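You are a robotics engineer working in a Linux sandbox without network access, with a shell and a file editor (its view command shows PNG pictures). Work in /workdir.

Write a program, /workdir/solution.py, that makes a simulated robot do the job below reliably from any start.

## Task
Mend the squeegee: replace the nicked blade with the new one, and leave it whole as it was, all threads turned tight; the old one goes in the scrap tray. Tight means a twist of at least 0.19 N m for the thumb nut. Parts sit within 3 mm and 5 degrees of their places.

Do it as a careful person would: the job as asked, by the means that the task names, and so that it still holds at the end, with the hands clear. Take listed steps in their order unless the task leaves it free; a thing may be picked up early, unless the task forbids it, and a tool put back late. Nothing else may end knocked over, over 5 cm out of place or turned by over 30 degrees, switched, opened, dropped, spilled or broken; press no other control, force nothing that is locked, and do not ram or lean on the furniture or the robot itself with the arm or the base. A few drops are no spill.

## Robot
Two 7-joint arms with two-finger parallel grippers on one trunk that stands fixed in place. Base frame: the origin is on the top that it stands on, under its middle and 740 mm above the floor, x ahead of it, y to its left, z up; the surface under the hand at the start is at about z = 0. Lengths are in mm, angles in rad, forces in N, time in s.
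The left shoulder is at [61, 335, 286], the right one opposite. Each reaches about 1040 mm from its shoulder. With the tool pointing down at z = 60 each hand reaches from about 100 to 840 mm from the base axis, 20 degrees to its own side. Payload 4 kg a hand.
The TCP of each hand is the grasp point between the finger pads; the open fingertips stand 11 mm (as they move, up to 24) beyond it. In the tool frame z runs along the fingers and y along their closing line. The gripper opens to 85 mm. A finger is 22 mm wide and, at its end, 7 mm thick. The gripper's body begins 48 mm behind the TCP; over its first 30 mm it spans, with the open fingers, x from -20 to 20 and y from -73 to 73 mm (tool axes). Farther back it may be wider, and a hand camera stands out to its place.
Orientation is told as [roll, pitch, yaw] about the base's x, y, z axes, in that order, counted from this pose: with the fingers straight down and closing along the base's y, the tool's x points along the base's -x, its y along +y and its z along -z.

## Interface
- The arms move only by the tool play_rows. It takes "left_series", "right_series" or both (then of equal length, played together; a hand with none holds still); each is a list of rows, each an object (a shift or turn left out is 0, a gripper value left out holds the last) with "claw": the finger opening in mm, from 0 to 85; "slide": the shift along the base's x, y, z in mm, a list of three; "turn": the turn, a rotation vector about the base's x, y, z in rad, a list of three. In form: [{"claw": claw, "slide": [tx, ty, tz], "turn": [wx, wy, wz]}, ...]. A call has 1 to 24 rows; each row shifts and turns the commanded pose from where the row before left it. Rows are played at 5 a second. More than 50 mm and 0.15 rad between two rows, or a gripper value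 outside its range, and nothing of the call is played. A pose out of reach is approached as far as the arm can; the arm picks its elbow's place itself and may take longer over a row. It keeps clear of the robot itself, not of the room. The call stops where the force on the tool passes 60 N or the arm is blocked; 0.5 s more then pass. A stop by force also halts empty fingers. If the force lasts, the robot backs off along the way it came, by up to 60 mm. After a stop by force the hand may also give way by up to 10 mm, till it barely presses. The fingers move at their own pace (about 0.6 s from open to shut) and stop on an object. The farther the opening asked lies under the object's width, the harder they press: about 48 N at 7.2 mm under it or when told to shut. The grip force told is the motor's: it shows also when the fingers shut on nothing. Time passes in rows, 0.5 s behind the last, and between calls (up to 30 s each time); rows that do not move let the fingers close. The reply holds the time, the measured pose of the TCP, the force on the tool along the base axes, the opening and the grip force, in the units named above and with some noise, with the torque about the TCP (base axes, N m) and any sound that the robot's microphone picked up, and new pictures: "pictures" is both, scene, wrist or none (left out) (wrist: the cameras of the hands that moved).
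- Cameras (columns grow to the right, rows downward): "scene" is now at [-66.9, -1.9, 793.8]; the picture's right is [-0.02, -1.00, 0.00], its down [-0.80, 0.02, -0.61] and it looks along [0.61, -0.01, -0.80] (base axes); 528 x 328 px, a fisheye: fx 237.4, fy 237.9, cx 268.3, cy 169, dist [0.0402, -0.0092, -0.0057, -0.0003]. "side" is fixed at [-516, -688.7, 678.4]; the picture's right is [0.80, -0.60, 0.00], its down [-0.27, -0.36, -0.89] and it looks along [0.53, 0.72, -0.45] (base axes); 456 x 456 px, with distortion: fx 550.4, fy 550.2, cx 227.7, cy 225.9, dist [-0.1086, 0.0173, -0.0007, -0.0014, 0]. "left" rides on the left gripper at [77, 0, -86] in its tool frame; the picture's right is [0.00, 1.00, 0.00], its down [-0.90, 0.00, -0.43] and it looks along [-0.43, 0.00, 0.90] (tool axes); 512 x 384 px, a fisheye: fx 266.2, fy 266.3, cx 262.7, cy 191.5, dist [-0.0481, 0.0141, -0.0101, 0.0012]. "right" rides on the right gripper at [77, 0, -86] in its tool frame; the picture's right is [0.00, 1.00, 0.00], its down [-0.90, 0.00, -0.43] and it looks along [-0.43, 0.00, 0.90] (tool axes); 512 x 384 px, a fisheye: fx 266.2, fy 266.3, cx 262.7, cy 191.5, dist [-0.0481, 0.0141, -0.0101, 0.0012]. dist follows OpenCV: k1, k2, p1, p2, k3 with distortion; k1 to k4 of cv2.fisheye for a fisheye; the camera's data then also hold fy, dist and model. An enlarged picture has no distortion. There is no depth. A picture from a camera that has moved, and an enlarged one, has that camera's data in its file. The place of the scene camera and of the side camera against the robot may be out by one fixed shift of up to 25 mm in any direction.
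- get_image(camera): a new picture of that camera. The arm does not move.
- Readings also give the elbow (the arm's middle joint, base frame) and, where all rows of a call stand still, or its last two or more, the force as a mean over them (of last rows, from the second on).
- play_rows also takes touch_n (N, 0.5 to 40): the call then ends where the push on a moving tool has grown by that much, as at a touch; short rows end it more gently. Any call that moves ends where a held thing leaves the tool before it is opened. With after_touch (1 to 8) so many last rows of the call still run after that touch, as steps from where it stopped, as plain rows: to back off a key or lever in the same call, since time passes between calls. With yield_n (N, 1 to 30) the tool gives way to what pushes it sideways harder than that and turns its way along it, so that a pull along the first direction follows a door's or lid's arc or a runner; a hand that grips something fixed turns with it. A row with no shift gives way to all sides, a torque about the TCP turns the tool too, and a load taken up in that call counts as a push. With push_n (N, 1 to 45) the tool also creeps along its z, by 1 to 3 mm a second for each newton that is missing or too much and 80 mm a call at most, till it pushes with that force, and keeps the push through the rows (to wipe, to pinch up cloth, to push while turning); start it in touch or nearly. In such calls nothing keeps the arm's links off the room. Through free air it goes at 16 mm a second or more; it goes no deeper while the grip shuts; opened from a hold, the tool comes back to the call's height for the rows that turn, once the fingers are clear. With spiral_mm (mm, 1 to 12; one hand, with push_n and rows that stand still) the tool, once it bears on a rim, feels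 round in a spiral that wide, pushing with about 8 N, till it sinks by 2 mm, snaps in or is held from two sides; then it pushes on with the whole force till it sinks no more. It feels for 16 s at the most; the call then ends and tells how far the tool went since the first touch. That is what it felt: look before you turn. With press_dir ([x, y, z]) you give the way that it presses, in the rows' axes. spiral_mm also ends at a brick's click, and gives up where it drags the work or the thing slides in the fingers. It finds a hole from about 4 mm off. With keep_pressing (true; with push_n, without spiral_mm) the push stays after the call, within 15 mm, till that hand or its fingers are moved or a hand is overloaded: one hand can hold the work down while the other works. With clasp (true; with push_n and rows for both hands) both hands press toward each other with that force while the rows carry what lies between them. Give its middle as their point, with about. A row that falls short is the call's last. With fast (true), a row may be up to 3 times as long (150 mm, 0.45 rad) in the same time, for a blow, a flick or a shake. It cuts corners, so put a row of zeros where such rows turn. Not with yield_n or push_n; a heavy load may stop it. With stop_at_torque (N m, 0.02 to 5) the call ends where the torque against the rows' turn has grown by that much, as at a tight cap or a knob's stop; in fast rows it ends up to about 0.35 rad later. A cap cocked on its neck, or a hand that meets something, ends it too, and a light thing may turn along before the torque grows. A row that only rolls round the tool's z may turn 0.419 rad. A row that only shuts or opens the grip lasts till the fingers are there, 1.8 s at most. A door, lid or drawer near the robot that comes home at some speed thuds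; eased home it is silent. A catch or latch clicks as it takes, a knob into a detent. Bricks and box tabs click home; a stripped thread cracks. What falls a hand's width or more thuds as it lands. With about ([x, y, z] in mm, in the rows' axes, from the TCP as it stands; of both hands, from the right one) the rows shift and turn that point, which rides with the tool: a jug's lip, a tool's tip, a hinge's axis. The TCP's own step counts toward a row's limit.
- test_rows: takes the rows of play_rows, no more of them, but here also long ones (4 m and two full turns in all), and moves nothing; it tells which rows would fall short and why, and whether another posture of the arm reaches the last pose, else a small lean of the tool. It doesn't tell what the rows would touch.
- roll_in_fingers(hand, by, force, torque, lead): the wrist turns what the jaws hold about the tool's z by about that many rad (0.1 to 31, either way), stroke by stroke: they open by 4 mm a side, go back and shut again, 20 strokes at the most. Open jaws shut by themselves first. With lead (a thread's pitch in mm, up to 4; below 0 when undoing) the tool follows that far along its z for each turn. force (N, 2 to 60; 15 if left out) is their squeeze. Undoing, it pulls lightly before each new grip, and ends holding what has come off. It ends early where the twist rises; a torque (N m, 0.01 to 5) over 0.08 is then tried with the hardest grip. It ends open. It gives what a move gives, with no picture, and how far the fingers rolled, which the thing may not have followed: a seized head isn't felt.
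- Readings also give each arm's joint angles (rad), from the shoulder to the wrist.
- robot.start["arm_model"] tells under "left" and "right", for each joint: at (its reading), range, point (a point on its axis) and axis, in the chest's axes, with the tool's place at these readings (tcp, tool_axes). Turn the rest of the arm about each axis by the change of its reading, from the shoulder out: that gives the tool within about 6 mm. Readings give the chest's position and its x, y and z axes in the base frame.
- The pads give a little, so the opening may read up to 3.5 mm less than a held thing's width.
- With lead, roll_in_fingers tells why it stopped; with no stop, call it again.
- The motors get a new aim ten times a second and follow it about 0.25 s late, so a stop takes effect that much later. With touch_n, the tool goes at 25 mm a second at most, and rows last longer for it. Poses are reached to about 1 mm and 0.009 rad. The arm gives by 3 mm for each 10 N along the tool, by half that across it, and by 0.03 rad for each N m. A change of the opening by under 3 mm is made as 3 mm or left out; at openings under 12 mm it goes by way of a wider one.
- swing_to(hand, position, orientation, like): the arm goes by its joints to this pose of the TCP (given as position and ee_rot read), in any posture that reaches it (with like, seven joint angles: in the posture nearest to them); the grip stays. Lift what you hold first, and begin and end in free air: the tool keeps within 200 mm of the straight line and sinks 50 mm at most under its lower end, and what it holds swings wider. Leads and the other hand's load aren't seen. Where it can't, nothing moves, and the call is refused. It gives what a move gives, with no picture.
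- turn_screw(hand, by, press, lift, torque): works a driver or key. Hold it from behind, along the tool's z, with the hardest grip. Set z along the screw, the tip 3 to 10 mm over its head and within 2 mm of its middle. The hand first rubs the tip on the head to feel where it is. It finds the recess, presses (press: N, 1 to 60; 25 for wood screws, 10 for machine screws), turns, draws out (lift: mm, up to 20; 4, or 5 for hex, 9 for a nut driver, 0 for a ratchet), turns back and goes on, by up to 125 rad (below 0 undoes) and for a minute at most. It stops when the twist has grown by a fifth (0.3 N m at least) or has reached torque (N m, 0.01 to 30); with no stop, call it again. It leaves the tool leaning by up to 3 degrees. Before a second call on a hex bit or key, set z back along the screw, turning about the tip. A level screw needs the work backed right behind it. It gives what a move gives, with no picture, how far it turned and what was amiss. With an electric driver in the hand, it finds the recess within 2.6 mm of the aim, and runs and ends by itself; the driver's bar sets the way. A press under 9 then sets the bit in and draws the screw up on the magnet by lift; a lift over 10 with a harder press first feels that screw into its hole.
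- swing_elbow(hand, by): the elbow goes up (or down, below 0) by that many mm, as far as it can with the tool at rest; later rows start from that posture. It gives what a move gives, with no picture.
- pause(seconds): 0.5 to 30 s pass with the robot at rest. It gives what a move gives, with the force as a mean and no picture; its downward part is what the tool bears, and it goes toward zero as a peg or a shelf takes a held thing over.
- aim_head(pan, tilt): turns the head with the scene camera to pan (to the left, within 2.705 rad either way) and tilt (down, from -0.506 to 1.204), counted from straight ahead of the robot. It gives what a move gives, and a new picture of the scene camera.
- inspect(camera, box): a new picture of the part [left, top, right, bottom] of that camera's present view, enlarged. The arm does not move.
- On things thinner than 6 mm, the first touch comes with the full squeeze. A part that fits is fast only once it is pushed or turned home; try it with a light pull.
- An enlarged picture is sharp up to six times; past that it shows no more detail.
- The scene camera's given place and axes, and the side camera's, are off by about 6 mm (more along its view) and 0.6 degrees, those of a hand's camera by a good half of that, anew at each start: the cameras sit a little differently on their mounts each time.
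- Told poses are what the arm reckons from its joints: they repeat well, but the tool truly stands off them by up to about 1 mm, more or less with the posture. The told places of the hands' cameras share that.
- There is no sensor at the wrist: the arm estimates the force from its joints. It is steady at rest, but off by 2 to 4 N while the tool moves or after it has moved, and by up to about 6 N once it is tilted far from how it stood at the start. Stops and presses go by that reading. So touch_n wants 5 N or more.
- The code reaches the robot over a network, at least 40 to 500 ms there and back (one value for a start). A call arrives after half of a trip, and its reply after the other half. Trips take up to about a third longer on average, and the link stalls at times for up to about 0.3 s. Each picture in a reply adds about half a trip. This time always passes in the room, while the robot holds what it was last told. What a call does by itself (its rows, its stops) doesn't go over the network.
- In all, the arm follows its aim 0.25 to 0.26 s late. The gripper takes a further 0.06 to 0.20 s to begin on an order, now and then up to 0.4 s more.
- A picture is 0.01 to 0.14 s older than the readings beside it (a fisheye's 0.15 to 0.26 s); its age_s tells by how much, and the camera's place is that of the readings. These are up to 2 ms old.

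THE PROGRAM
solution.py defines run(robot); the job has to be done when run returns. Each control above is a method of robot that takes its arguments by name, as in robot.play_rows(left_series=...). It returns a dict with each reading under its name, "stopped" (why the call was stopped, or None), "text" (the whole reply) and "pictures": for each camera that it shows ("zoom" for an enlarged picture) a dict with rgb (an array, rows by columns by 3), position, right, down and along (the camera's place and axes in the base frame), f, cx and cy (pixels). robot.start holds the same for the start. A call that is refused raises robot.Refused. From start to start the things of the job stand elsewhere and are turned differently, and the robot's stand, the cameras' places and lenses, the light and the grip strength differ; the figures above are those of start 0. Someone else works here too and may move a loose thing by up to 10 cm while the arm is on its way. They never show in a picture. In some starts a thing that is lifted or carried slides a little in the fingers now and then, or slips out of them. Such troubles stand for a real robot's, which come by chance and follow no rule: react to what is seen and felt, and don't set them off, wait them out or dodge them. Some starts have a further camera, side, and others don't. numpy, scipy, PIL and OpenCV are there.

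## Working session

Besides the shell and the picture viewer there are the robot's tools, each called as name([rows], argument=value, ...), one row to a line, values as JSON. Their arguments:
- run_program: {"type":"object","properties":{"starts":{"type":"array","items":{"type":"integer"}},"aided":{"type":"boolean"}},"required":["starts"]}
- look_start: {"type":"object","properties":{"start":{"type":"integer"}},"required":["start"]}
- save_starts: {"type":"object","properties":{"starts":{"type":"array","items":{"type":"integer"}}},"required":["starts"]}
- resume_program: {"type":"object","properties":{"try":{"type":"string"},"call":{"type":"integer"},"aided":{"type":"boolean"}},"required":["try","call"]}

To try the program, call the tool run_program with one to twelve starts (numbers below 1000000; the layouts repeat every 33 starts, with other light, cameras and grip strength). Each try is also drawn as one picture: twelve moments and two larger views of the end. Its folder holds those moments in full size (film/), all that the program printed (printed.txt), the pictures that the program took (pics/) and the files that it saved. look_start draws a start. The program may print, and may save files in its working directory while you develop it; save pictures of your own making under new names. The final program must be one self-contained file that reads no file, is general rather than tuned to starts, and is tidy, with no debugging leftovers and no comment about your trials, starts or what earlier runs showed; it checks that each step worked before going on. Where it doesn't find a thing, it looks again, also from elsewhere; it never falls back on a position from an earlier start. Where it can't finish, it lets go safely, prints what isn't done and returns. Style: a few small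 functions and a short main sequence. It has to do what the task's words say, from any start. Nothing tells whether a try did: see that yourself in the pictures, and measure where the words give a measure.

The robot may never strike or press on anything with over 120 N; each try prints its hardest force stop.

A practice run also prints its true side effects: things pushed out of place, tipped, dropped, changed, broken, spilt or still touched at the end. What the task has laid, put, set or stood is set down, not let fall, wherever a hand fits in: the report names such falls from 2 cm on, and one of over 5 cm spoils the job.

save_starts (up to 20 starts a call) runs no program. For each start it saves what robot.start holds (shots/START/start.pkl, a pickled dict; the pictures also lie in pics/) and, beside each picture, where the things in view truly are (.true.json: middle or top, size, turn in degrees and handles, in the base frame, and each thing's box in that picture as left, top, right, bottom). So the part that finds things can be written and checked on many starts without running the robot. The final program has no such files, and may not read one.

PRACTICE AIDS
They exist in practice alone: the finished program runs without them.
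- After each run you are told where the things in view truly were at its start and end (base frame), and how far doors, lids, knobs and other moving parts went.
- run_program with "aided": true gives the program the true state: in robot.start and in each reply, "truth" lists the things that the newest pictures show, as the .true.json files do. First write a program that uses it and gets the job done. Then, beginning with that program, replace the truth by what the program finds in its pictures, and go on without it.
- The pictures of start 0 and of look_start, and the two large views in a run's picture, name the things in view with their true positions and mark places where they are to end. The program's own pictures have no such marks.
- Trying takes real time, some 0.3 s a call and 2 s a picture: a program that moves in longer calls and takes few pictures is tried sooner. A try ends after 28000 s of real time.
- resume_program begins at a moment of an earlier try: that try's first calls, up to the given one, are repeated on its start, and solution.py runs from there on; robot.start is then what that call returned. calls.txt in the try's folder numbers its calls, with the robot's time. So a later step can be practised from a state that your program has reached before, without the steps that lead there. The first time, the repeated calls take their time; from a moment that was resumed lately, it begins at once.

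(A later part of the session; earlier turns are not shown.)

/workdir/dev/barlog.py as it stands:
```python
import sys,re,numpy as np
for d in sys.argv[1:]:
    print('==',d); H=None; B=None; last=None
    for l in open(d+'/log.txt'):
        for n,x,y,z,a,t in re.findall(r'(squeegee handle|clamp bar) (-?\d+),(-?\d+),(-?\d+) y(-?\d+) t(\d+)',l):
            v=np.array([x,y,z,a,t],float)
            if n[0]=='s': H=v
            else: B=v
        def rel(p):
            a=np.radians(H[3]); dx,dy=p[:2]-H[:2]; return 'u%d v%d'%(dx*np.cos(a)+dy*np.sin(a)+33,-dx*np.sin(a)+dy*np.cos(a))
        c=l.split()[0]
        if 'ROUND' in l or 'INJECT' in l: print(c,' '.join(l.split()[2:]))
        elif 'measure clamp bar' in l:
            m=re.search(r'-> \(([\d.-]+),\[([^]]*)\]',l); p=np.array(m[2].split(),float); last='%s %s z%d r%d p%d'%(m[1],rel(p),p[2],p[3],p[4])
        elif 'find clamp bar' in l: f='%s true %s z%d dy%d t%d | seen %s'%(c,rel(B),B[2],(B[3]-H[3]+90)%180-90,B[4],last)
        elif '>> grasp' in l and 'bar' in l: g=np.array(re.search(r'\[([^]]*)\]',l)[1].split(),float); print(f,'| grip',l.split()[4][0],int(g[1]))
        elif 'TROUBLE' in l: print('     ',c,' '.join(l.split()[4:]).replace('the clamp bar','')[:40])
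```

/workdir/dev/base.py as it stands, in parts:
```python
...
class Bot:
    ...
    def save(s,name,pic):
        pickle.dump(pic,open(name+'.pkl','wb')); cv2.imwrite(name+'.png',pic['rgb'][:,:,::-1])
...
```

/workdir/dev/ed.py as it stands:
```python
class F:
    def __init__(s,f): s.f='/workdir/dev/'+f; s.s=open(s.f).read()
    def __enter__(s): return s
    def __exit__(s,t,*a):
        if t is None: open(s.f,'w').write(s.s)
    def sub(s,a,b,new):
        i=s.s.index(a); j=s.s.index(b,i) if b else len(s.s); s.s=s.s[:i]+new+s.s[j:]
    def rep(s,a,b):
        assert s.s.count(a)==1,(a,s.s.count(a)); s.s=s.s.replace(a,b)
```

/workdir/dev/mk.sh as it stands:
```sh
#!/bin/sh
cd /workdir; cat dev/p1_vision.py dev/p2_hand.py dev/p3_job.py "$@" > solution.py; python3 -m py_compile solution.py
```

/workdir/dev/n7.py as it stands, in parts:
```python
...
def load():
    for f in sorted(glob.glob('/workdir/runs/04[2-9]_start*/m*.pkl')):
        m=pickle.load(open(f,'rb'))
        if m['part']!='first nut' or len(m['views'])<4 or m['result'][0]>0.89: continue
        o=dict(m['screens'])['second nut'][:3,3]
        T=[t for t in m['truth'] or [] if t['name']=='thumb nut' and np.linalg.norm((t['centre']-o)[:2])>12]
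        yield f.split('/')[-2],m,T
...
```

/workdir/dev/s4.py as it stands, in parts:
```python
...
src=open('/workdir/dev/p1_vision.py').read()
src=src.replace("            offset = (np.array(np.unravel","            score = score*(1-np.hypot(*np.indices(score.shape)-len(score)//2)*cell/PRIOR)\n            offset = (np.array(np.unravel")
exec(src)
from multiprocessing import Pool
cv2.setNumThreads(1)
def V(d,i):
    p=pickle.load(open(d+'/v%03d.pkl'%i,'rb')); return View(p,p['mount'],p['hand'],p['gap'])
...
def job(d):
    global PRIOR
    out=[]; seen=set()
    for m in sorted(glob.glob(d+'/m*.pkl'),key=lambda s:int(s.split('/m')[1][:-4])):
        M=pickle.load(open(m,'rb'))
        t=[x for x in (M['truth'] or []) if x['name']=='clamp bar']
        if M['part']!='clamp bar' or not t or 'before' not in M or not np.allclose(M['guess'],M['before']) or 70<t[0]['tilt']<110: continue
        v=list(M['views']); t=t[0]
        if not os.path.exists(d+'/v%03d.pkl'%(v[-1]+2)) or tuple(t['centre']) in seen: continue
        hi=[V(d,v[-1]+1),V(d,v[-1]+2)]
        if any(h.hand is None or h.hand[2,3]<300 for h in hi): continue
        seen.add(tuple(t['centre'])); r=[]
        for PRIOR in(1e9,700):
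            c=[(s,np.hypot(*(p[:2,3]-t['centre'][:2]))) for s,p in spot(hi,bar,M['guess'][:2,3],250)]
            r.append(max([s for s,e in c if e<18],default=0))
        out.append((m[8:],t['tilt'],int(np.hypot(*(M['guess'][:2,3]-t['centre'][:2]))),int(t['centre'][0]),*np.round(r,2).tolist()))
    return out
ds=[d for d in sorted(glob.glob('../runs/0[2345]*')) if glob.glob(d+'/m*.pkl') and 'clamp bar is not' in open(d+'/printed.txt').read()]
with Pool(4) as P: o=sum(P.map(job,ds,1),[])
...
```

run_program(starts=[3,16,9,14], aided=true)

```text
start 3: the program ran to its end; ended at 1996 s after 1018 calls; force stops 0; side effects: none; picture: runs/060_start3/film.png
truly, at the start (base frame, mm): squeegee handle middle [232.0, 20.0, 18.0], turned -110.0 degrees; new blade middle [270.0, 279.0, 17.0], turned -123.0 degrees; clamp bar middle [201.0, 31.0, 25.0], turned -110.0 degrees; thumb nut middle [222.0, 89.0, 36.0], turned -110.0 degrees; thumb nut middle [180.0, -27.0, 36.0], turned -110.0 degrees; nicked blade middle [188.0, 36.0, 16.0], turned -110.0 degrees; scrap top [222.0, -299.0, 4.0], turned -102.0 degrees; leaflet middle [581.0, -22.0, 133.0], turned -96.0 degrees; blade rest middle [270.0, 279.0, 6.0], turned -123.0 degrees; scrap tray middle [222.0, -299.0, 15.0], turned -102.0 degrees
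truly, at the end (base frame, mm): squeegee handle middle [232.0, 20.0, 18.0], turned -110.0 degrees; new blade middle [270.0, 279.0, 17.0], turned -123.0 degrees; clamp bar middle [243.0, 65.0, 24.0], turned -110.0 degrees; thumb nut middle [141.0, 170.0, 8.0], turned 138.0 degrees; thumb nut middle [364.0, -5.0, 8.0], turned 132.0 degrees; nicked blade middle [188.0, 36.0, 16.0], turned -110.0 degrees; scrap top [222.0, -299.0, 4.0], turned -102.0 degrees; cloud piece middle [344.0, -883.0, 12.0], turned -78.0 degrees; headland piece middle [232.0, -875.0, 12.0], turned -73.0 degrees; relief ink tin middle [620.0, -712.0, 35.0], turned -84.0 degrees; sky piece middle [329.0, -1004.0, 12.0], turned -99.0 degrees; relief ink tin middle [640.0, -832.0, 28.0], turned -67.0 degrees; hull piece middle [219.0, -1012.0, 12.0], turned -104.0 degrees
Setback: the clamp bar is not in the fingers.
Setback: the clamp bar is not where it should be.
Setback: the clamp bar is not where it should be.
Setback: the clamp bar is not where it should be.
Setback: the clamp bar is not where it should be.
Setback: the clamp bar is not where it should be.
Setback: the clamp bar is not where it should be.
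Setback: the clamp bar is not where it should be.
Setback: the clamp bar is not where it should be.
Setback: the clamp bar is not where it should be.

start 16: the program ran to its end; ended at 2975 s after 1516 calls; force stops 0; side effects: none; picture: runs/060_start16/film.png
truly, at the start (base frame, mm): squeegee handle middle [301.0, 48.0, 18.0], turned -17.0 degrees; new blade middle [307.0, 305.0, 17.0], turned -100.0 degrees; clamp bar middle [291.0, 16.0, 25.0], turned -17.0 degrees; thumb nut middle [232.0, 35.0, 36.0], turned -17.0 degrees; thumb nut middle [351.0, -2.0, 36.0], turned -17.0 degrees; nicked blade middle [288.0, 4.0, 16.0], turned -17.0 degrees; scrap top [301.0, -349.0, 4.0], turned -112.0 degrees; leaflet middle [544.0, -46.0, 133.0], turned -93.0 degrees; scrap tray middle [301.0, -349.0, 15.0], turned -112.0 degrees; screen ink pot middle [620.0, -488.0, 65.0], turned -102.0 degrees; blade rest middle [307.0, 305.0, 6.0], turned -100.0 degrees
truly, at the end (base frame, mm): squeegee handle middle [302.0, 50.0, 18.0], turned -17.0 degrees; new blade middle [307.0, 305.0, 17.0], turned -100.0 degrees; clamp bar middle [278.0, -26.0, 15.0], turned 164.0 degrees; thumb nut middle [161.0, -65.0, 8.0], turned -130.0 degrees; thumb nut middle [305.0, -96.0, 8.0], turned -148.0 degrees; nicked blade middle [289.0, 7.0, 16.0], turned -17.0 degrees; scrap top [301.0, -349.0, 4.0], turned -112.0 degrees; cloud piece middle [344.0, -883.0, 12.0], turned -78.0 degrees; headland piece middle [232.0, -875.0, 12.0], turned -73.0 degrees; relief ink tin middle [620.0, -712.0, 35.0], turned -84.0 degrees; sky piece middle [330.0, -1004.0, 12.0], turned -99.0 degrees; hull piece middle [220.0, -1012.0, 12.0], turned -104.0 degrees; relief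 ink tin middle [640.0, -832.0, 28.0], turned -67.0 degrees
Setback: the clamp bar is not in the fingers.
Setback: the clamp bar is not in the fingers.
Setback: the clamp bar is not in the fingers.
Setback: the clamp bar is not where it should be.
Setback: the clamp bar is not in the fingers.
Setback: the clamp bar is not in the fingers.
Setback: the clamp bar is not in the fingers.
Setback: the clamp bar is nowhere to be seen.
Setback: the clamp bar is nowhere to be seen.

start 9: the program ran to its end; ended at 2140 s after 1125 calls; force stops 0; side effects: none; picture: runs/060_start9/film.png
truly, at the start (base frame, mm): squeegee handle middle [412.0, 136.0, 18.0], turned -97.0 degrees; new blade middle [180.0, 217.0, 17.0], turned -79.0 degrees; clamp bar middle [379.0, 140.0, 25.0], turned -97.0 degrees; thumb nut middle [387.0, 202.0, 36.0], turned -97.0 degrees; thumb nut middle [372.0, 79.0, 36.0], turned -97.0 degrees; nicked blade middle [366.0, 142.0, 16.0], turned -97.0 degrees; scrap top [201.0, -131.0, 4.0], turned 156.0 degrees; leaflet middle [605.0, 43.0, 133.0], turned -89.0 degrees; scrap tray middle [201.0, -131.0, 15.0], turned 156.0 degrees; blade rest middle [180.0, 217.0, 6.0], turned -79.0 degrees
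truly, at the end (base frame, mm): squeegee handle middle [419.0, 131.0, 18.0], turned -92.0 degrees; new blade middle [180.0, 217.0, 17.0], turned -79.0 degrees; clamp bar middle [387.0, 132.0, 25.0], turned 88.0 degrees; thumb nut middle [284.0, 214.0, 8.0], turned 133.0 degrees; thumb nut middle [268.0, -26.0, 8.0], turned 145.0 degrees; nicked blade middle [373.0, 133.0, 16.0], turned -92.0 degrees; scrap top [201.0, -131.0, 4.0], turned 156.0 degrees; cloud piece middle [344.0, -883.0, 12.0], turned -78.0 degrees; headland piece middle [232.0, -875.0, 12.0], turned -73.0 degrees; relief ink tin middle [620.0, -712.0, 35.0], turned -84.0 degrees; sky piece middle [330.0, -1004.0, 12.0], turned -99.0 degrees; hull piece middle [220.0, -1012.0, 12.0], turned -104.0 degrees; relief ink tin middle [640.0, -832.0, 28.0], turned -67.0 degrees
Setback: the clamp bar is not in the fingers.
Setback: the clamp bar is not in the fingers.
Setback: the clamp bar is not in the fingers.
Setback: the clamp bar is not in the fingers.
Setback: the clamp bar is not in the fingers.
Setback: the clamp bar is not in the fingers.
Setback: the clamp bar is not in the fingers.
Setback: the clamp bar is not in the fingers.
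Setback: the clamp bar is not where it should be.
Setback: the clamp bar is not in the fingers.

start 14: the program ran to its end; ended at 2185 s after 1053 calls; force stops 0; side effects: none; picture: runs/060_start14/film.png
truly, at the start (base frame, mm): squeegee handle middle [239.0, 215.0, 18.0], turned -99.0 degrees; new blade middle [198.0, 501.0, 17.0], turned -117.0 degrees; clamp bar middle [206.0, 220.0, 25.0], turned -99.0 degrees; thumb nut middle [216.0, 281.0, 36.0], turned -99.0 degrees; thumb nut middle [197.0, 158.0, 36.0], turned -99.0 degrees; nicked blade middle [194.0, 222.0, 16.0], turned -99.0 degrees; scrap top [185.0, -90.0, 4.0], turned -81.0 degrees; leaflet middle [477.0, 146.0, 133.0], turned -76.0 degrees; scrap tray middle [185.0, -90.0, 15.0], turned -81.0 degrees; blade rest middle [198.0, 501.0, 6.0], turned -117.0 degrees; screen ink pot middle [620.0, -288.0, 65.0], turned -102.0 degrees
truly, at the end (base frame, mm): squeegee handle middle [240.0, 216.0, 18.0], turned -98.0 degrees; new blade middle [198.0, 501.0, 17.0], turned -117.0 degrees; clamp bar middle [220.0, 178.0, 23.0], turned 82.0 degrees; thumb nut middle [308.0, -63.0, 8.0], turned 150.0 degrees; thumb nut middle [307.0, 17.0, 8.0], turned 152.0 degrees; nicked blade middle [194.0, 223.0, 16.0], turned -98.0 degrees; scrap top [185.0, -90.0, 4.0], turned -81.0 degrees; sky piece middle [329.0, -804.0, 12.0], turned -99.0 degrees; cloud piece middle [344.0, -683.0, 12.0], turned -78.0 degrees; headland piece middle [232.0, -675.0, 12.0], turned -73.0 degrees; hull piece middle [219.0, -812.0, 12.0], turned -104.0 degrees; blade rest middle [198.0, 501.0, 6.0], turned -117.0 degrees; relief ink tin middle [640.0, -632.0, 28.0], turned -67.0 degrees
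Setback: the clamp bar is not in the fingers.
Setback: the clamp bar is not in the fingers.
Setback: the clamp bar is not in the fingers.
Setback: the clamp bar is not in the fingers.
Setback: something is in the fingers' way at the clamp bar.
Setback: the clamp bar is not in the fingers.
Setback: something is in the fingers' way at the clamp bar.
Setback: something is in the fingers' way at the clamp bar.
Setback: something is in the fingers' way at the clamp bar.
Setback: something is in the fingers' way at the clamp bar.
Setback: something is in the fingers' way at the clamp bar.
Setback: something is in the fingers' way at the clamp bar.
Setback: something is in the fingers' way at the clamp bar.
Setback: something is in the fingers' way at the clamp bar.
Setback: something is in the fingers' way at the clamp bar.
```

```bash
cd /workdir/runs; python3 ../dev/barlog.py 060* | grep -v INJECT | grep -vE "true u-?[0-9]+ v-?[0-9]+ z(4|25) dy-?[0-9]+ t(0|180) |(lower|bring)  is not in|True 1$" | cut -c1-130; grep -c "ROUND . True" 060*/log.txt; cd ..; dev/mk.sh
```

```text
== 060_start14
321 true u28 v93 z24 dy0 t143 | seen 0.83 u30 v93 z21 r0 p36 | grip r -24
409 true u28 v94 z24 dy0 t143 | seen 0.80 u30 v94 z21 r0 p36 | grip r -24
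428 ROUND 0 True 2
434 true u230 v-396 z7 dy0 t169 | seen 0.85 u230 v-397 z-1 r0 p0 | grip l -9
      526 lift_off  is not in the fingers
      580 grasp something is in the fingers' way a
673 ROUND 1 True 3
      770 push_out something is in the fingers' wa
      801 push_out something is in the fingers' wa
      838 push_out something is in the fingers' wa
      869 push_out something is in the fingers' wa
      906 push_out something is in the fingers' wa
      937 push_out something is in the fingers' wa
      974 push_out something is in the fingers' wa
      1005 push_out something is in the fingers' wa
      1042 push_out something is in the fingers' wa
1050 ROUND 2 False 10
== 060_start16
245 true u23 v57 z30 dy16 t10 | seen 0.83 u25 v57 z25 r2 p10 | grip r 35
425 true u17 v93 z22 dy0 t31 | seen 0.78 u16 v93 z19 r0 p26 | grip r 35
      461 bring  is not where it should be
496 true u-37 v-66 z22 dy0 t10 | seen 0.87 u-36 v-66 z17 r0 p-12 | grip r 35
748 true u-50 v0 z14 dy0 t53 | seen 0.60 u-45 v0 z12 r0 p39 | grip r 38
      761 grasp  is not in the fingers
      1083 locate  is nowhere to be seen
      1508 locate  is nowhere to be seen
1514 ROUND 5 False 4
== 060_start3
540 true u27 v46 z24 dy0 t39 | seen 0.71 u85 v-330 z24 r-1 p55 | grip l -81
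      562 grasp  is not where it should be
590 true u27 v46 z24 dy0 t39 | seen 0.48 u89 v-287 z30 r1 p37 | grip l -81
      610 grasp  is not where it should be
649 true u27 v46 z24 dy0 t39 | seen 0.54 u89 v-287 z29 r0 p38 | grip l -81
      669 grasp  is not where it should be
698 true u27 v46 z24 dy0 t39 | seen 0.53 u89 v-286 z29 r0 p35 | grip l -81
      718 grasp  is not where it should be
757 true u27 v46 z24 dy0 t39 | seen 0.52 u89 v-287 z29 r0 p37 | grip l -81
      779 grasp  is not where it should be
807 true u27 v46 z24 dy0 t39 | seen 0.37 u78 v-287 z18 r-3 p0 | grip l -81
      827 grasp  is not where it should be
866 true u27 v46 z24 dy0 t39 | seen 0.49 u86 v-286 z17 r-2 p0 | grip l -81
      901 grasp  is not where it should be
929 true u27 v46 z24 dy0 t39 | seen 0.40 u78 v-287 z18 r-3 p0 | grip l -81
      950 grasp  is not where it should be
989 true u27 v46 z24 dy0 t39 | seen 0.36 u77 v-287 z17 r-1 p0 | grip l -81
      1010 grasp  is not where it should be
1016 ROUND 0 False 10
== 060_start9
292 true u29 v-40 z25 dy0 t138 | seen 0.77 u33 v-40 z21 r0 p41 | grip r 98
311 true u86 v-286 z8 dy0 t163 | seen 0.81 u85 v-286 z-1 r0 p0 | grip r 0
360 true u-24 v-38 z24 dy-24 t172 | seen 0.77 u-24 v-38 z19 r3 p0 | grip r 35
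568 true u18 v-95 z23 dy0 t150 | seen 0.89 u15 v-94 z19 r0 p33 | grip r -48
      584 lift_off  is not in the fingers
612 true u18 v-95 z23 dy0 t150 | seen 0.82 u15 v-95 z19 r0 p31 | grip r -88
633 ROUND 2 True 2
688 true u-39 v-30 z22 dy0 t170 | seen 0.78 u-39 v-31 z16 r0 p-12 | grip r 35
      742 lift_off  is not in the fingers
845 true u-36 v-36 z22 dy0 t170 | seen 0.79 u-35 v-36 z17 r0 p-12 | grip r 35
      911 lift_off  is not in the fingers
      974 grasp  is not where it should be
1119 ROUND 7 True 2
060_start14/log.txt:2
060_start16/log.txt:5
060_start3/log.txt:0
060_start9/log.txt:8
```

```bash
cd /workdir; grep -c "practice only" solution.py; wc -l solution.py; cd runs; ../dev/lg 060_start14 760 802 "TRUE.*clamp|measure clamp|gap 0|feel" 190; echo; ../dev/lg 060_start16 690 830 "TRUE.*clamp|measure clamp|feel|> grasp" 125; echo; ../dev/lg 060_start3 219 545 "measure clamp.*\(0\.[4-9]" 125 | tail -12
```

```text
0
1087 solution.py
768 measure clamp bar [221.2 174.4 28 0 0 -8] -> (0.83,[217.6 178.1 19.1 -0.2 27.8 -8.4])
769 . r 5 [201.4,49.2,98] [0.001,0,-1.719] F [0.2,0.2,0] Tz -0.49 gap 0 40.2 
770 . r 23 touch [201.3,49.4,53.9] [0.001,-0.002,-1.717] F [0.7,-0.5,0.6] Tz -0.17 gap 0 40.2 stopped in row 23 (right hand): the force on the tool changed by as much as was asked; the comma
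770 feel right [200.7 49.2 47.8 0 0 81.6] -> 6.13 
787 measure clamp bar [217.6 178.1 19.1 -0.2 27.8 -8.4] -> (0.96,[217.6 178.2 19.2 -0.1 27.8 -8.3])
799 measure clamp bar [219.7 175.3 28 0 0 -8] -> (0.84,[217.5 178 19.3 0 28.3 -8.3])
800 . r 5 [201.1,50.2,98.2] [0,0.002,-1.712] F [-1.3,0.3,-1] Tz -0.4 gap 0 31 
801 . r 23 touch [201.5,50.1,54] [0,0.002,-1.721] F [-1,-0.3,0.1] Tz -0.42 gap 0 39.9 stopped in row 23 (right hand): the force on the tool changed by as much as was asked; the commanded pos
801 feel right [200.8 49.3 47.9 0 0 81.7] -> 6.14 

698 measure clamp bar [262.1 -305.9 13 0 0 -26] -> (0.31,[262 -306.3 18.6 -1 -0 150.7])
704 measure clamp bar [275.7 -313.3 28 0 0 -24] -> (0.44,[273.6 -316.3 32.8 -2.8 0 -22.2])
710 measure clamp bar [272.1 -309 13 0 0 -24] -> (0.43,[272 -312.8 21.5 -0.2 0 157.2])
716 measure clamp bar [267.3 -301.4 0 0 0 -24] -> (0.00,[262.6 -302 7.6 9.3 50.3 -17.3])
732 measure clamp bar [480 -230 13 0 0 0] -> (0.26,[493 -221.9 18.8 -10.2 0.4 3.7])
748 measure clamp bar [278.3 -29.3 28 0 0 72] -> (0.60,[279.2 -24.6 12.1 0.2 39.1 -106.7])
755 >> grasp right clamp bar [0 38.5 26.2 0 8.6 90]
760 TRUE clamp bar 277,-31,14 y253 t51; nicked blade 288,6,17 y73 t1
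760 feel right [312 -47.7 30.7 26 7.6 -13.1] -> 1.48 
761 TRUE handle 301,50,19 y73 t1; clamp bar 278,-26,15 y254 t90; nicked blade 288,6,18 y73 t12
780 measure clamp bar [280.1 -22.9 0 0 0 -106.7] -> (0.42,[279.6 -14.5 17.8 2.7 -0 -106.5])
808 measure clamp bar [262.1 -305.9 13 0 0 -26] -> (0.33,[262.4 -305.7 19.1 0.9 0 -29.7])
814 measure clamp bar [278 -314.3 28 0 0 -24] -> (0.45,[274.1 -314.7 32.2 3.7 -0 158])
820 measure clamp bar [272.1 -309 13 0 0 -24] -> (0.45,[273 -313 24.8 0.4 0 157.4])
826 measure clamp bar [267.3 -301.4 0 0 0 -24] -> (0.00,[261.8 -305.2 10.7 13.5 50.9 -14])

334 measure clamp bar [188.3 -255.3 28 0 0 -10] -> (0.53,[186.9 -268.5 22.5 0.1 -0.5 -12.1])
340 measure clamp bar [182.6 -258.3 13 0 0 -14] -> (0.49,[182.3 -265.8 12.9 7.4 0 -15.9])
346 measure clamp bar [178.4 -259.6 0 0 0 -16] -> (0.51,[181.2 -265.3 10 6.9 -0.3 -16])
398 measure clamp bar [195.4 -268.9 28 0 0 -12] -> (0.51,[189.6 -269.8 29.2 -2.8 0 -10.6])
404 measure clamp bar [185.1 -269.3 13 0 0 -12] -> (0.52,[187.1 -269.1 23.9 0.3 -0 -12])
410 measure clamp bar [173.3 -265.6 0 0 0 -14] -> (0.41,[182.4 -270.9 29.4 1.3 51.6 169.8])
528 measure clamp bar [170 -312.5 13 0 0 0] -> (0.44,[171 -313 25.2 1.7 -0 -6.3])
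534 measure clamp bar [165 -307.5 0 0 0 0] -> (0.50,[164.8 -307 10.8 7.6 0.4 -9.7])
540 measure clamp bar [157.5 -312.5 13 0 0 0] -> (0.71,[168.5 -308.8 24.4 -1.3 55.7 166.7])
```

```bash
cd /workdir/runs; python3 - <<'E'
import pickle,re,numpy as np
from PIL import Image
rows=[]
for d,lo in(('060_start3',219),('060_start16',690)):
    vs=[]
    for l in open(d+'/log.txt'):
        if int(l.split()[0])>lo and ' spot (' in l and 'clamp' in l:
            vs+=re.findall(r'v\d+',l)
            if len(vs)>=4: break
    rows.append(np.hstack([pickle.load(open(d+'/%s.pkl'%v,'rb'))['rgb'][:260,70:450] for v in vs[:4]]))
Image.fromarray(np.vstack(rows)).save('/tmp/c.png')
E
```

```text
(no output)
```

View /tmp/c.png

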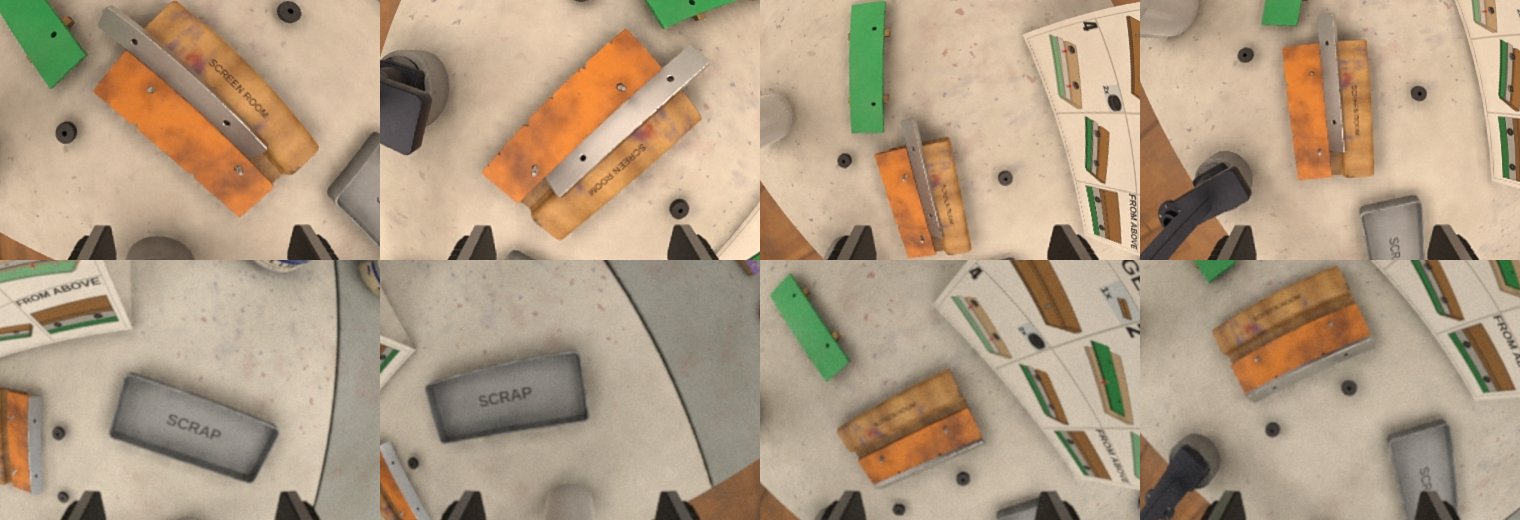

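```bash
cd /workdir/dev; python3 - <<'E'
from ed import F
with F('s4.py') as f:
    f.sub('src=src.replace(','exec(src)','''src=src.replace("back=part.back - part.width / 3)","back=part.back - part.width / 3, colour=(-0.15,PRIOR))")\n''')
    f.rep("for PRIOR in(1e9,700):","for PRIOR in(0.17,0.3):")
    f.rep("0[2345]*","0[23456]*")
    f.rep(" or 70<t[0]['tilt']<110"," or 70<t[0]['tilt']<110 or not 20<t[0]['tilt']<160")
E
time python3 s4.py
```

```text
39 22 25
028_start110/m049.pkl t138 d35 x275 0.00 0.00
028_start113/m110.pkl t51 d17 x153 0.57 0.00
032_start110/m043.pkl t41 d7 x275 0.00 0.00
032_start113/m063.pkl t32 d41 x218 0.00 0.00
033_start110/m055.pkl t52 d12 x193 0.59 0.00
033_start113/m063.pkl t142 d33 x231 0.00 0.00
054_start16/m052.pkl t32 d2 x235 0.00 0.60
054_start16/m094.pkl t34 d1 x285 0.00 0.55
054_start16/m142.pkl t33 d1 x285 0.00 0.63
056_start16/m014.pkl t34 d80 x283 0.00 0.57
058_start3/m045.pkl t32 d46 x232 0.00 0.49
058_start9/m045.pkl t32 d34 x398 0.00 0.00
060_start14/m045.pkl t141 d36 x232 0.00 0.00
060_start14/m071.pkl t141 d49 x245 0.00 0.00
060_start14/m151.pkl t151 d46 x220 0.00 0.00
060_start16/m143.pkl t53 d10 x278 0.00 0.00
060_start3/m045.pkl t39 d48 x243 0.00 0.00
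060_start9/m045.pkl t138 d33 x404 0.00 0.00
060_start9/m091.pkl t148 d36 x398 0.00 0.00
real	2m35.697s
user	4m58.143s
sys	0m0.951s
```

```bash
cd /workdir; ls dev dev/bak; cat dev/mk.sh; wc -l solution.py; ls runs | tail -5
```

```text
dev:
bak
barlog.py
base.py
cm.png
cm.py
drift.py
e1.py
e10.py
e11.py
e12.py
e13.py
e14.py
e15.py
e16.py
e17.py
e18.py
e19.py
e2.py
e3.py
e4.py
e5.py
e6.py
e7.py
e8.py
e9.py
ed.py
flip.py
gaps.py
last.py
lg
mk.sh
mont.py
moved.py
mv
n1.py
n2.py
n3.py
n4.py
n5.py
n6.py
n7.py
odd.py
off.py
p1_vision.py
p2_hand.py
p3_job.py
p3_old.py
p9_debug.py
pr.py
rel.py
s1.py
s2.py
s3.py
s4.py
seat
sheet.py
sumry.py
t.png
t1.py
t2.png
tip.py
tq.py
tw.py
vt.py
x1.py
x2.py
x3.py
x4.py
x5.py

dev/bak:
p1_037.py
p1_040.py
p1_044.py
p1_060.py
p1_vision.py
p2_037.py
p2_040.py
p2_044.py
p2_060.py
p2_hand.py
p3_037.py
p3_040.py
p3_044.py
p3_060.py
p3_job.py
solution_040.py
solution_044pre.py
#!/bin/sh
cd /workdir; cat dev/p1_vision.py dev/p2_hand.py dev/p3_job.py "$@" > solution.py; python3 -m py_compile solution.py
1087 solution.py
059_start3
060_start14
060_start16
060_start3
060_start9
```

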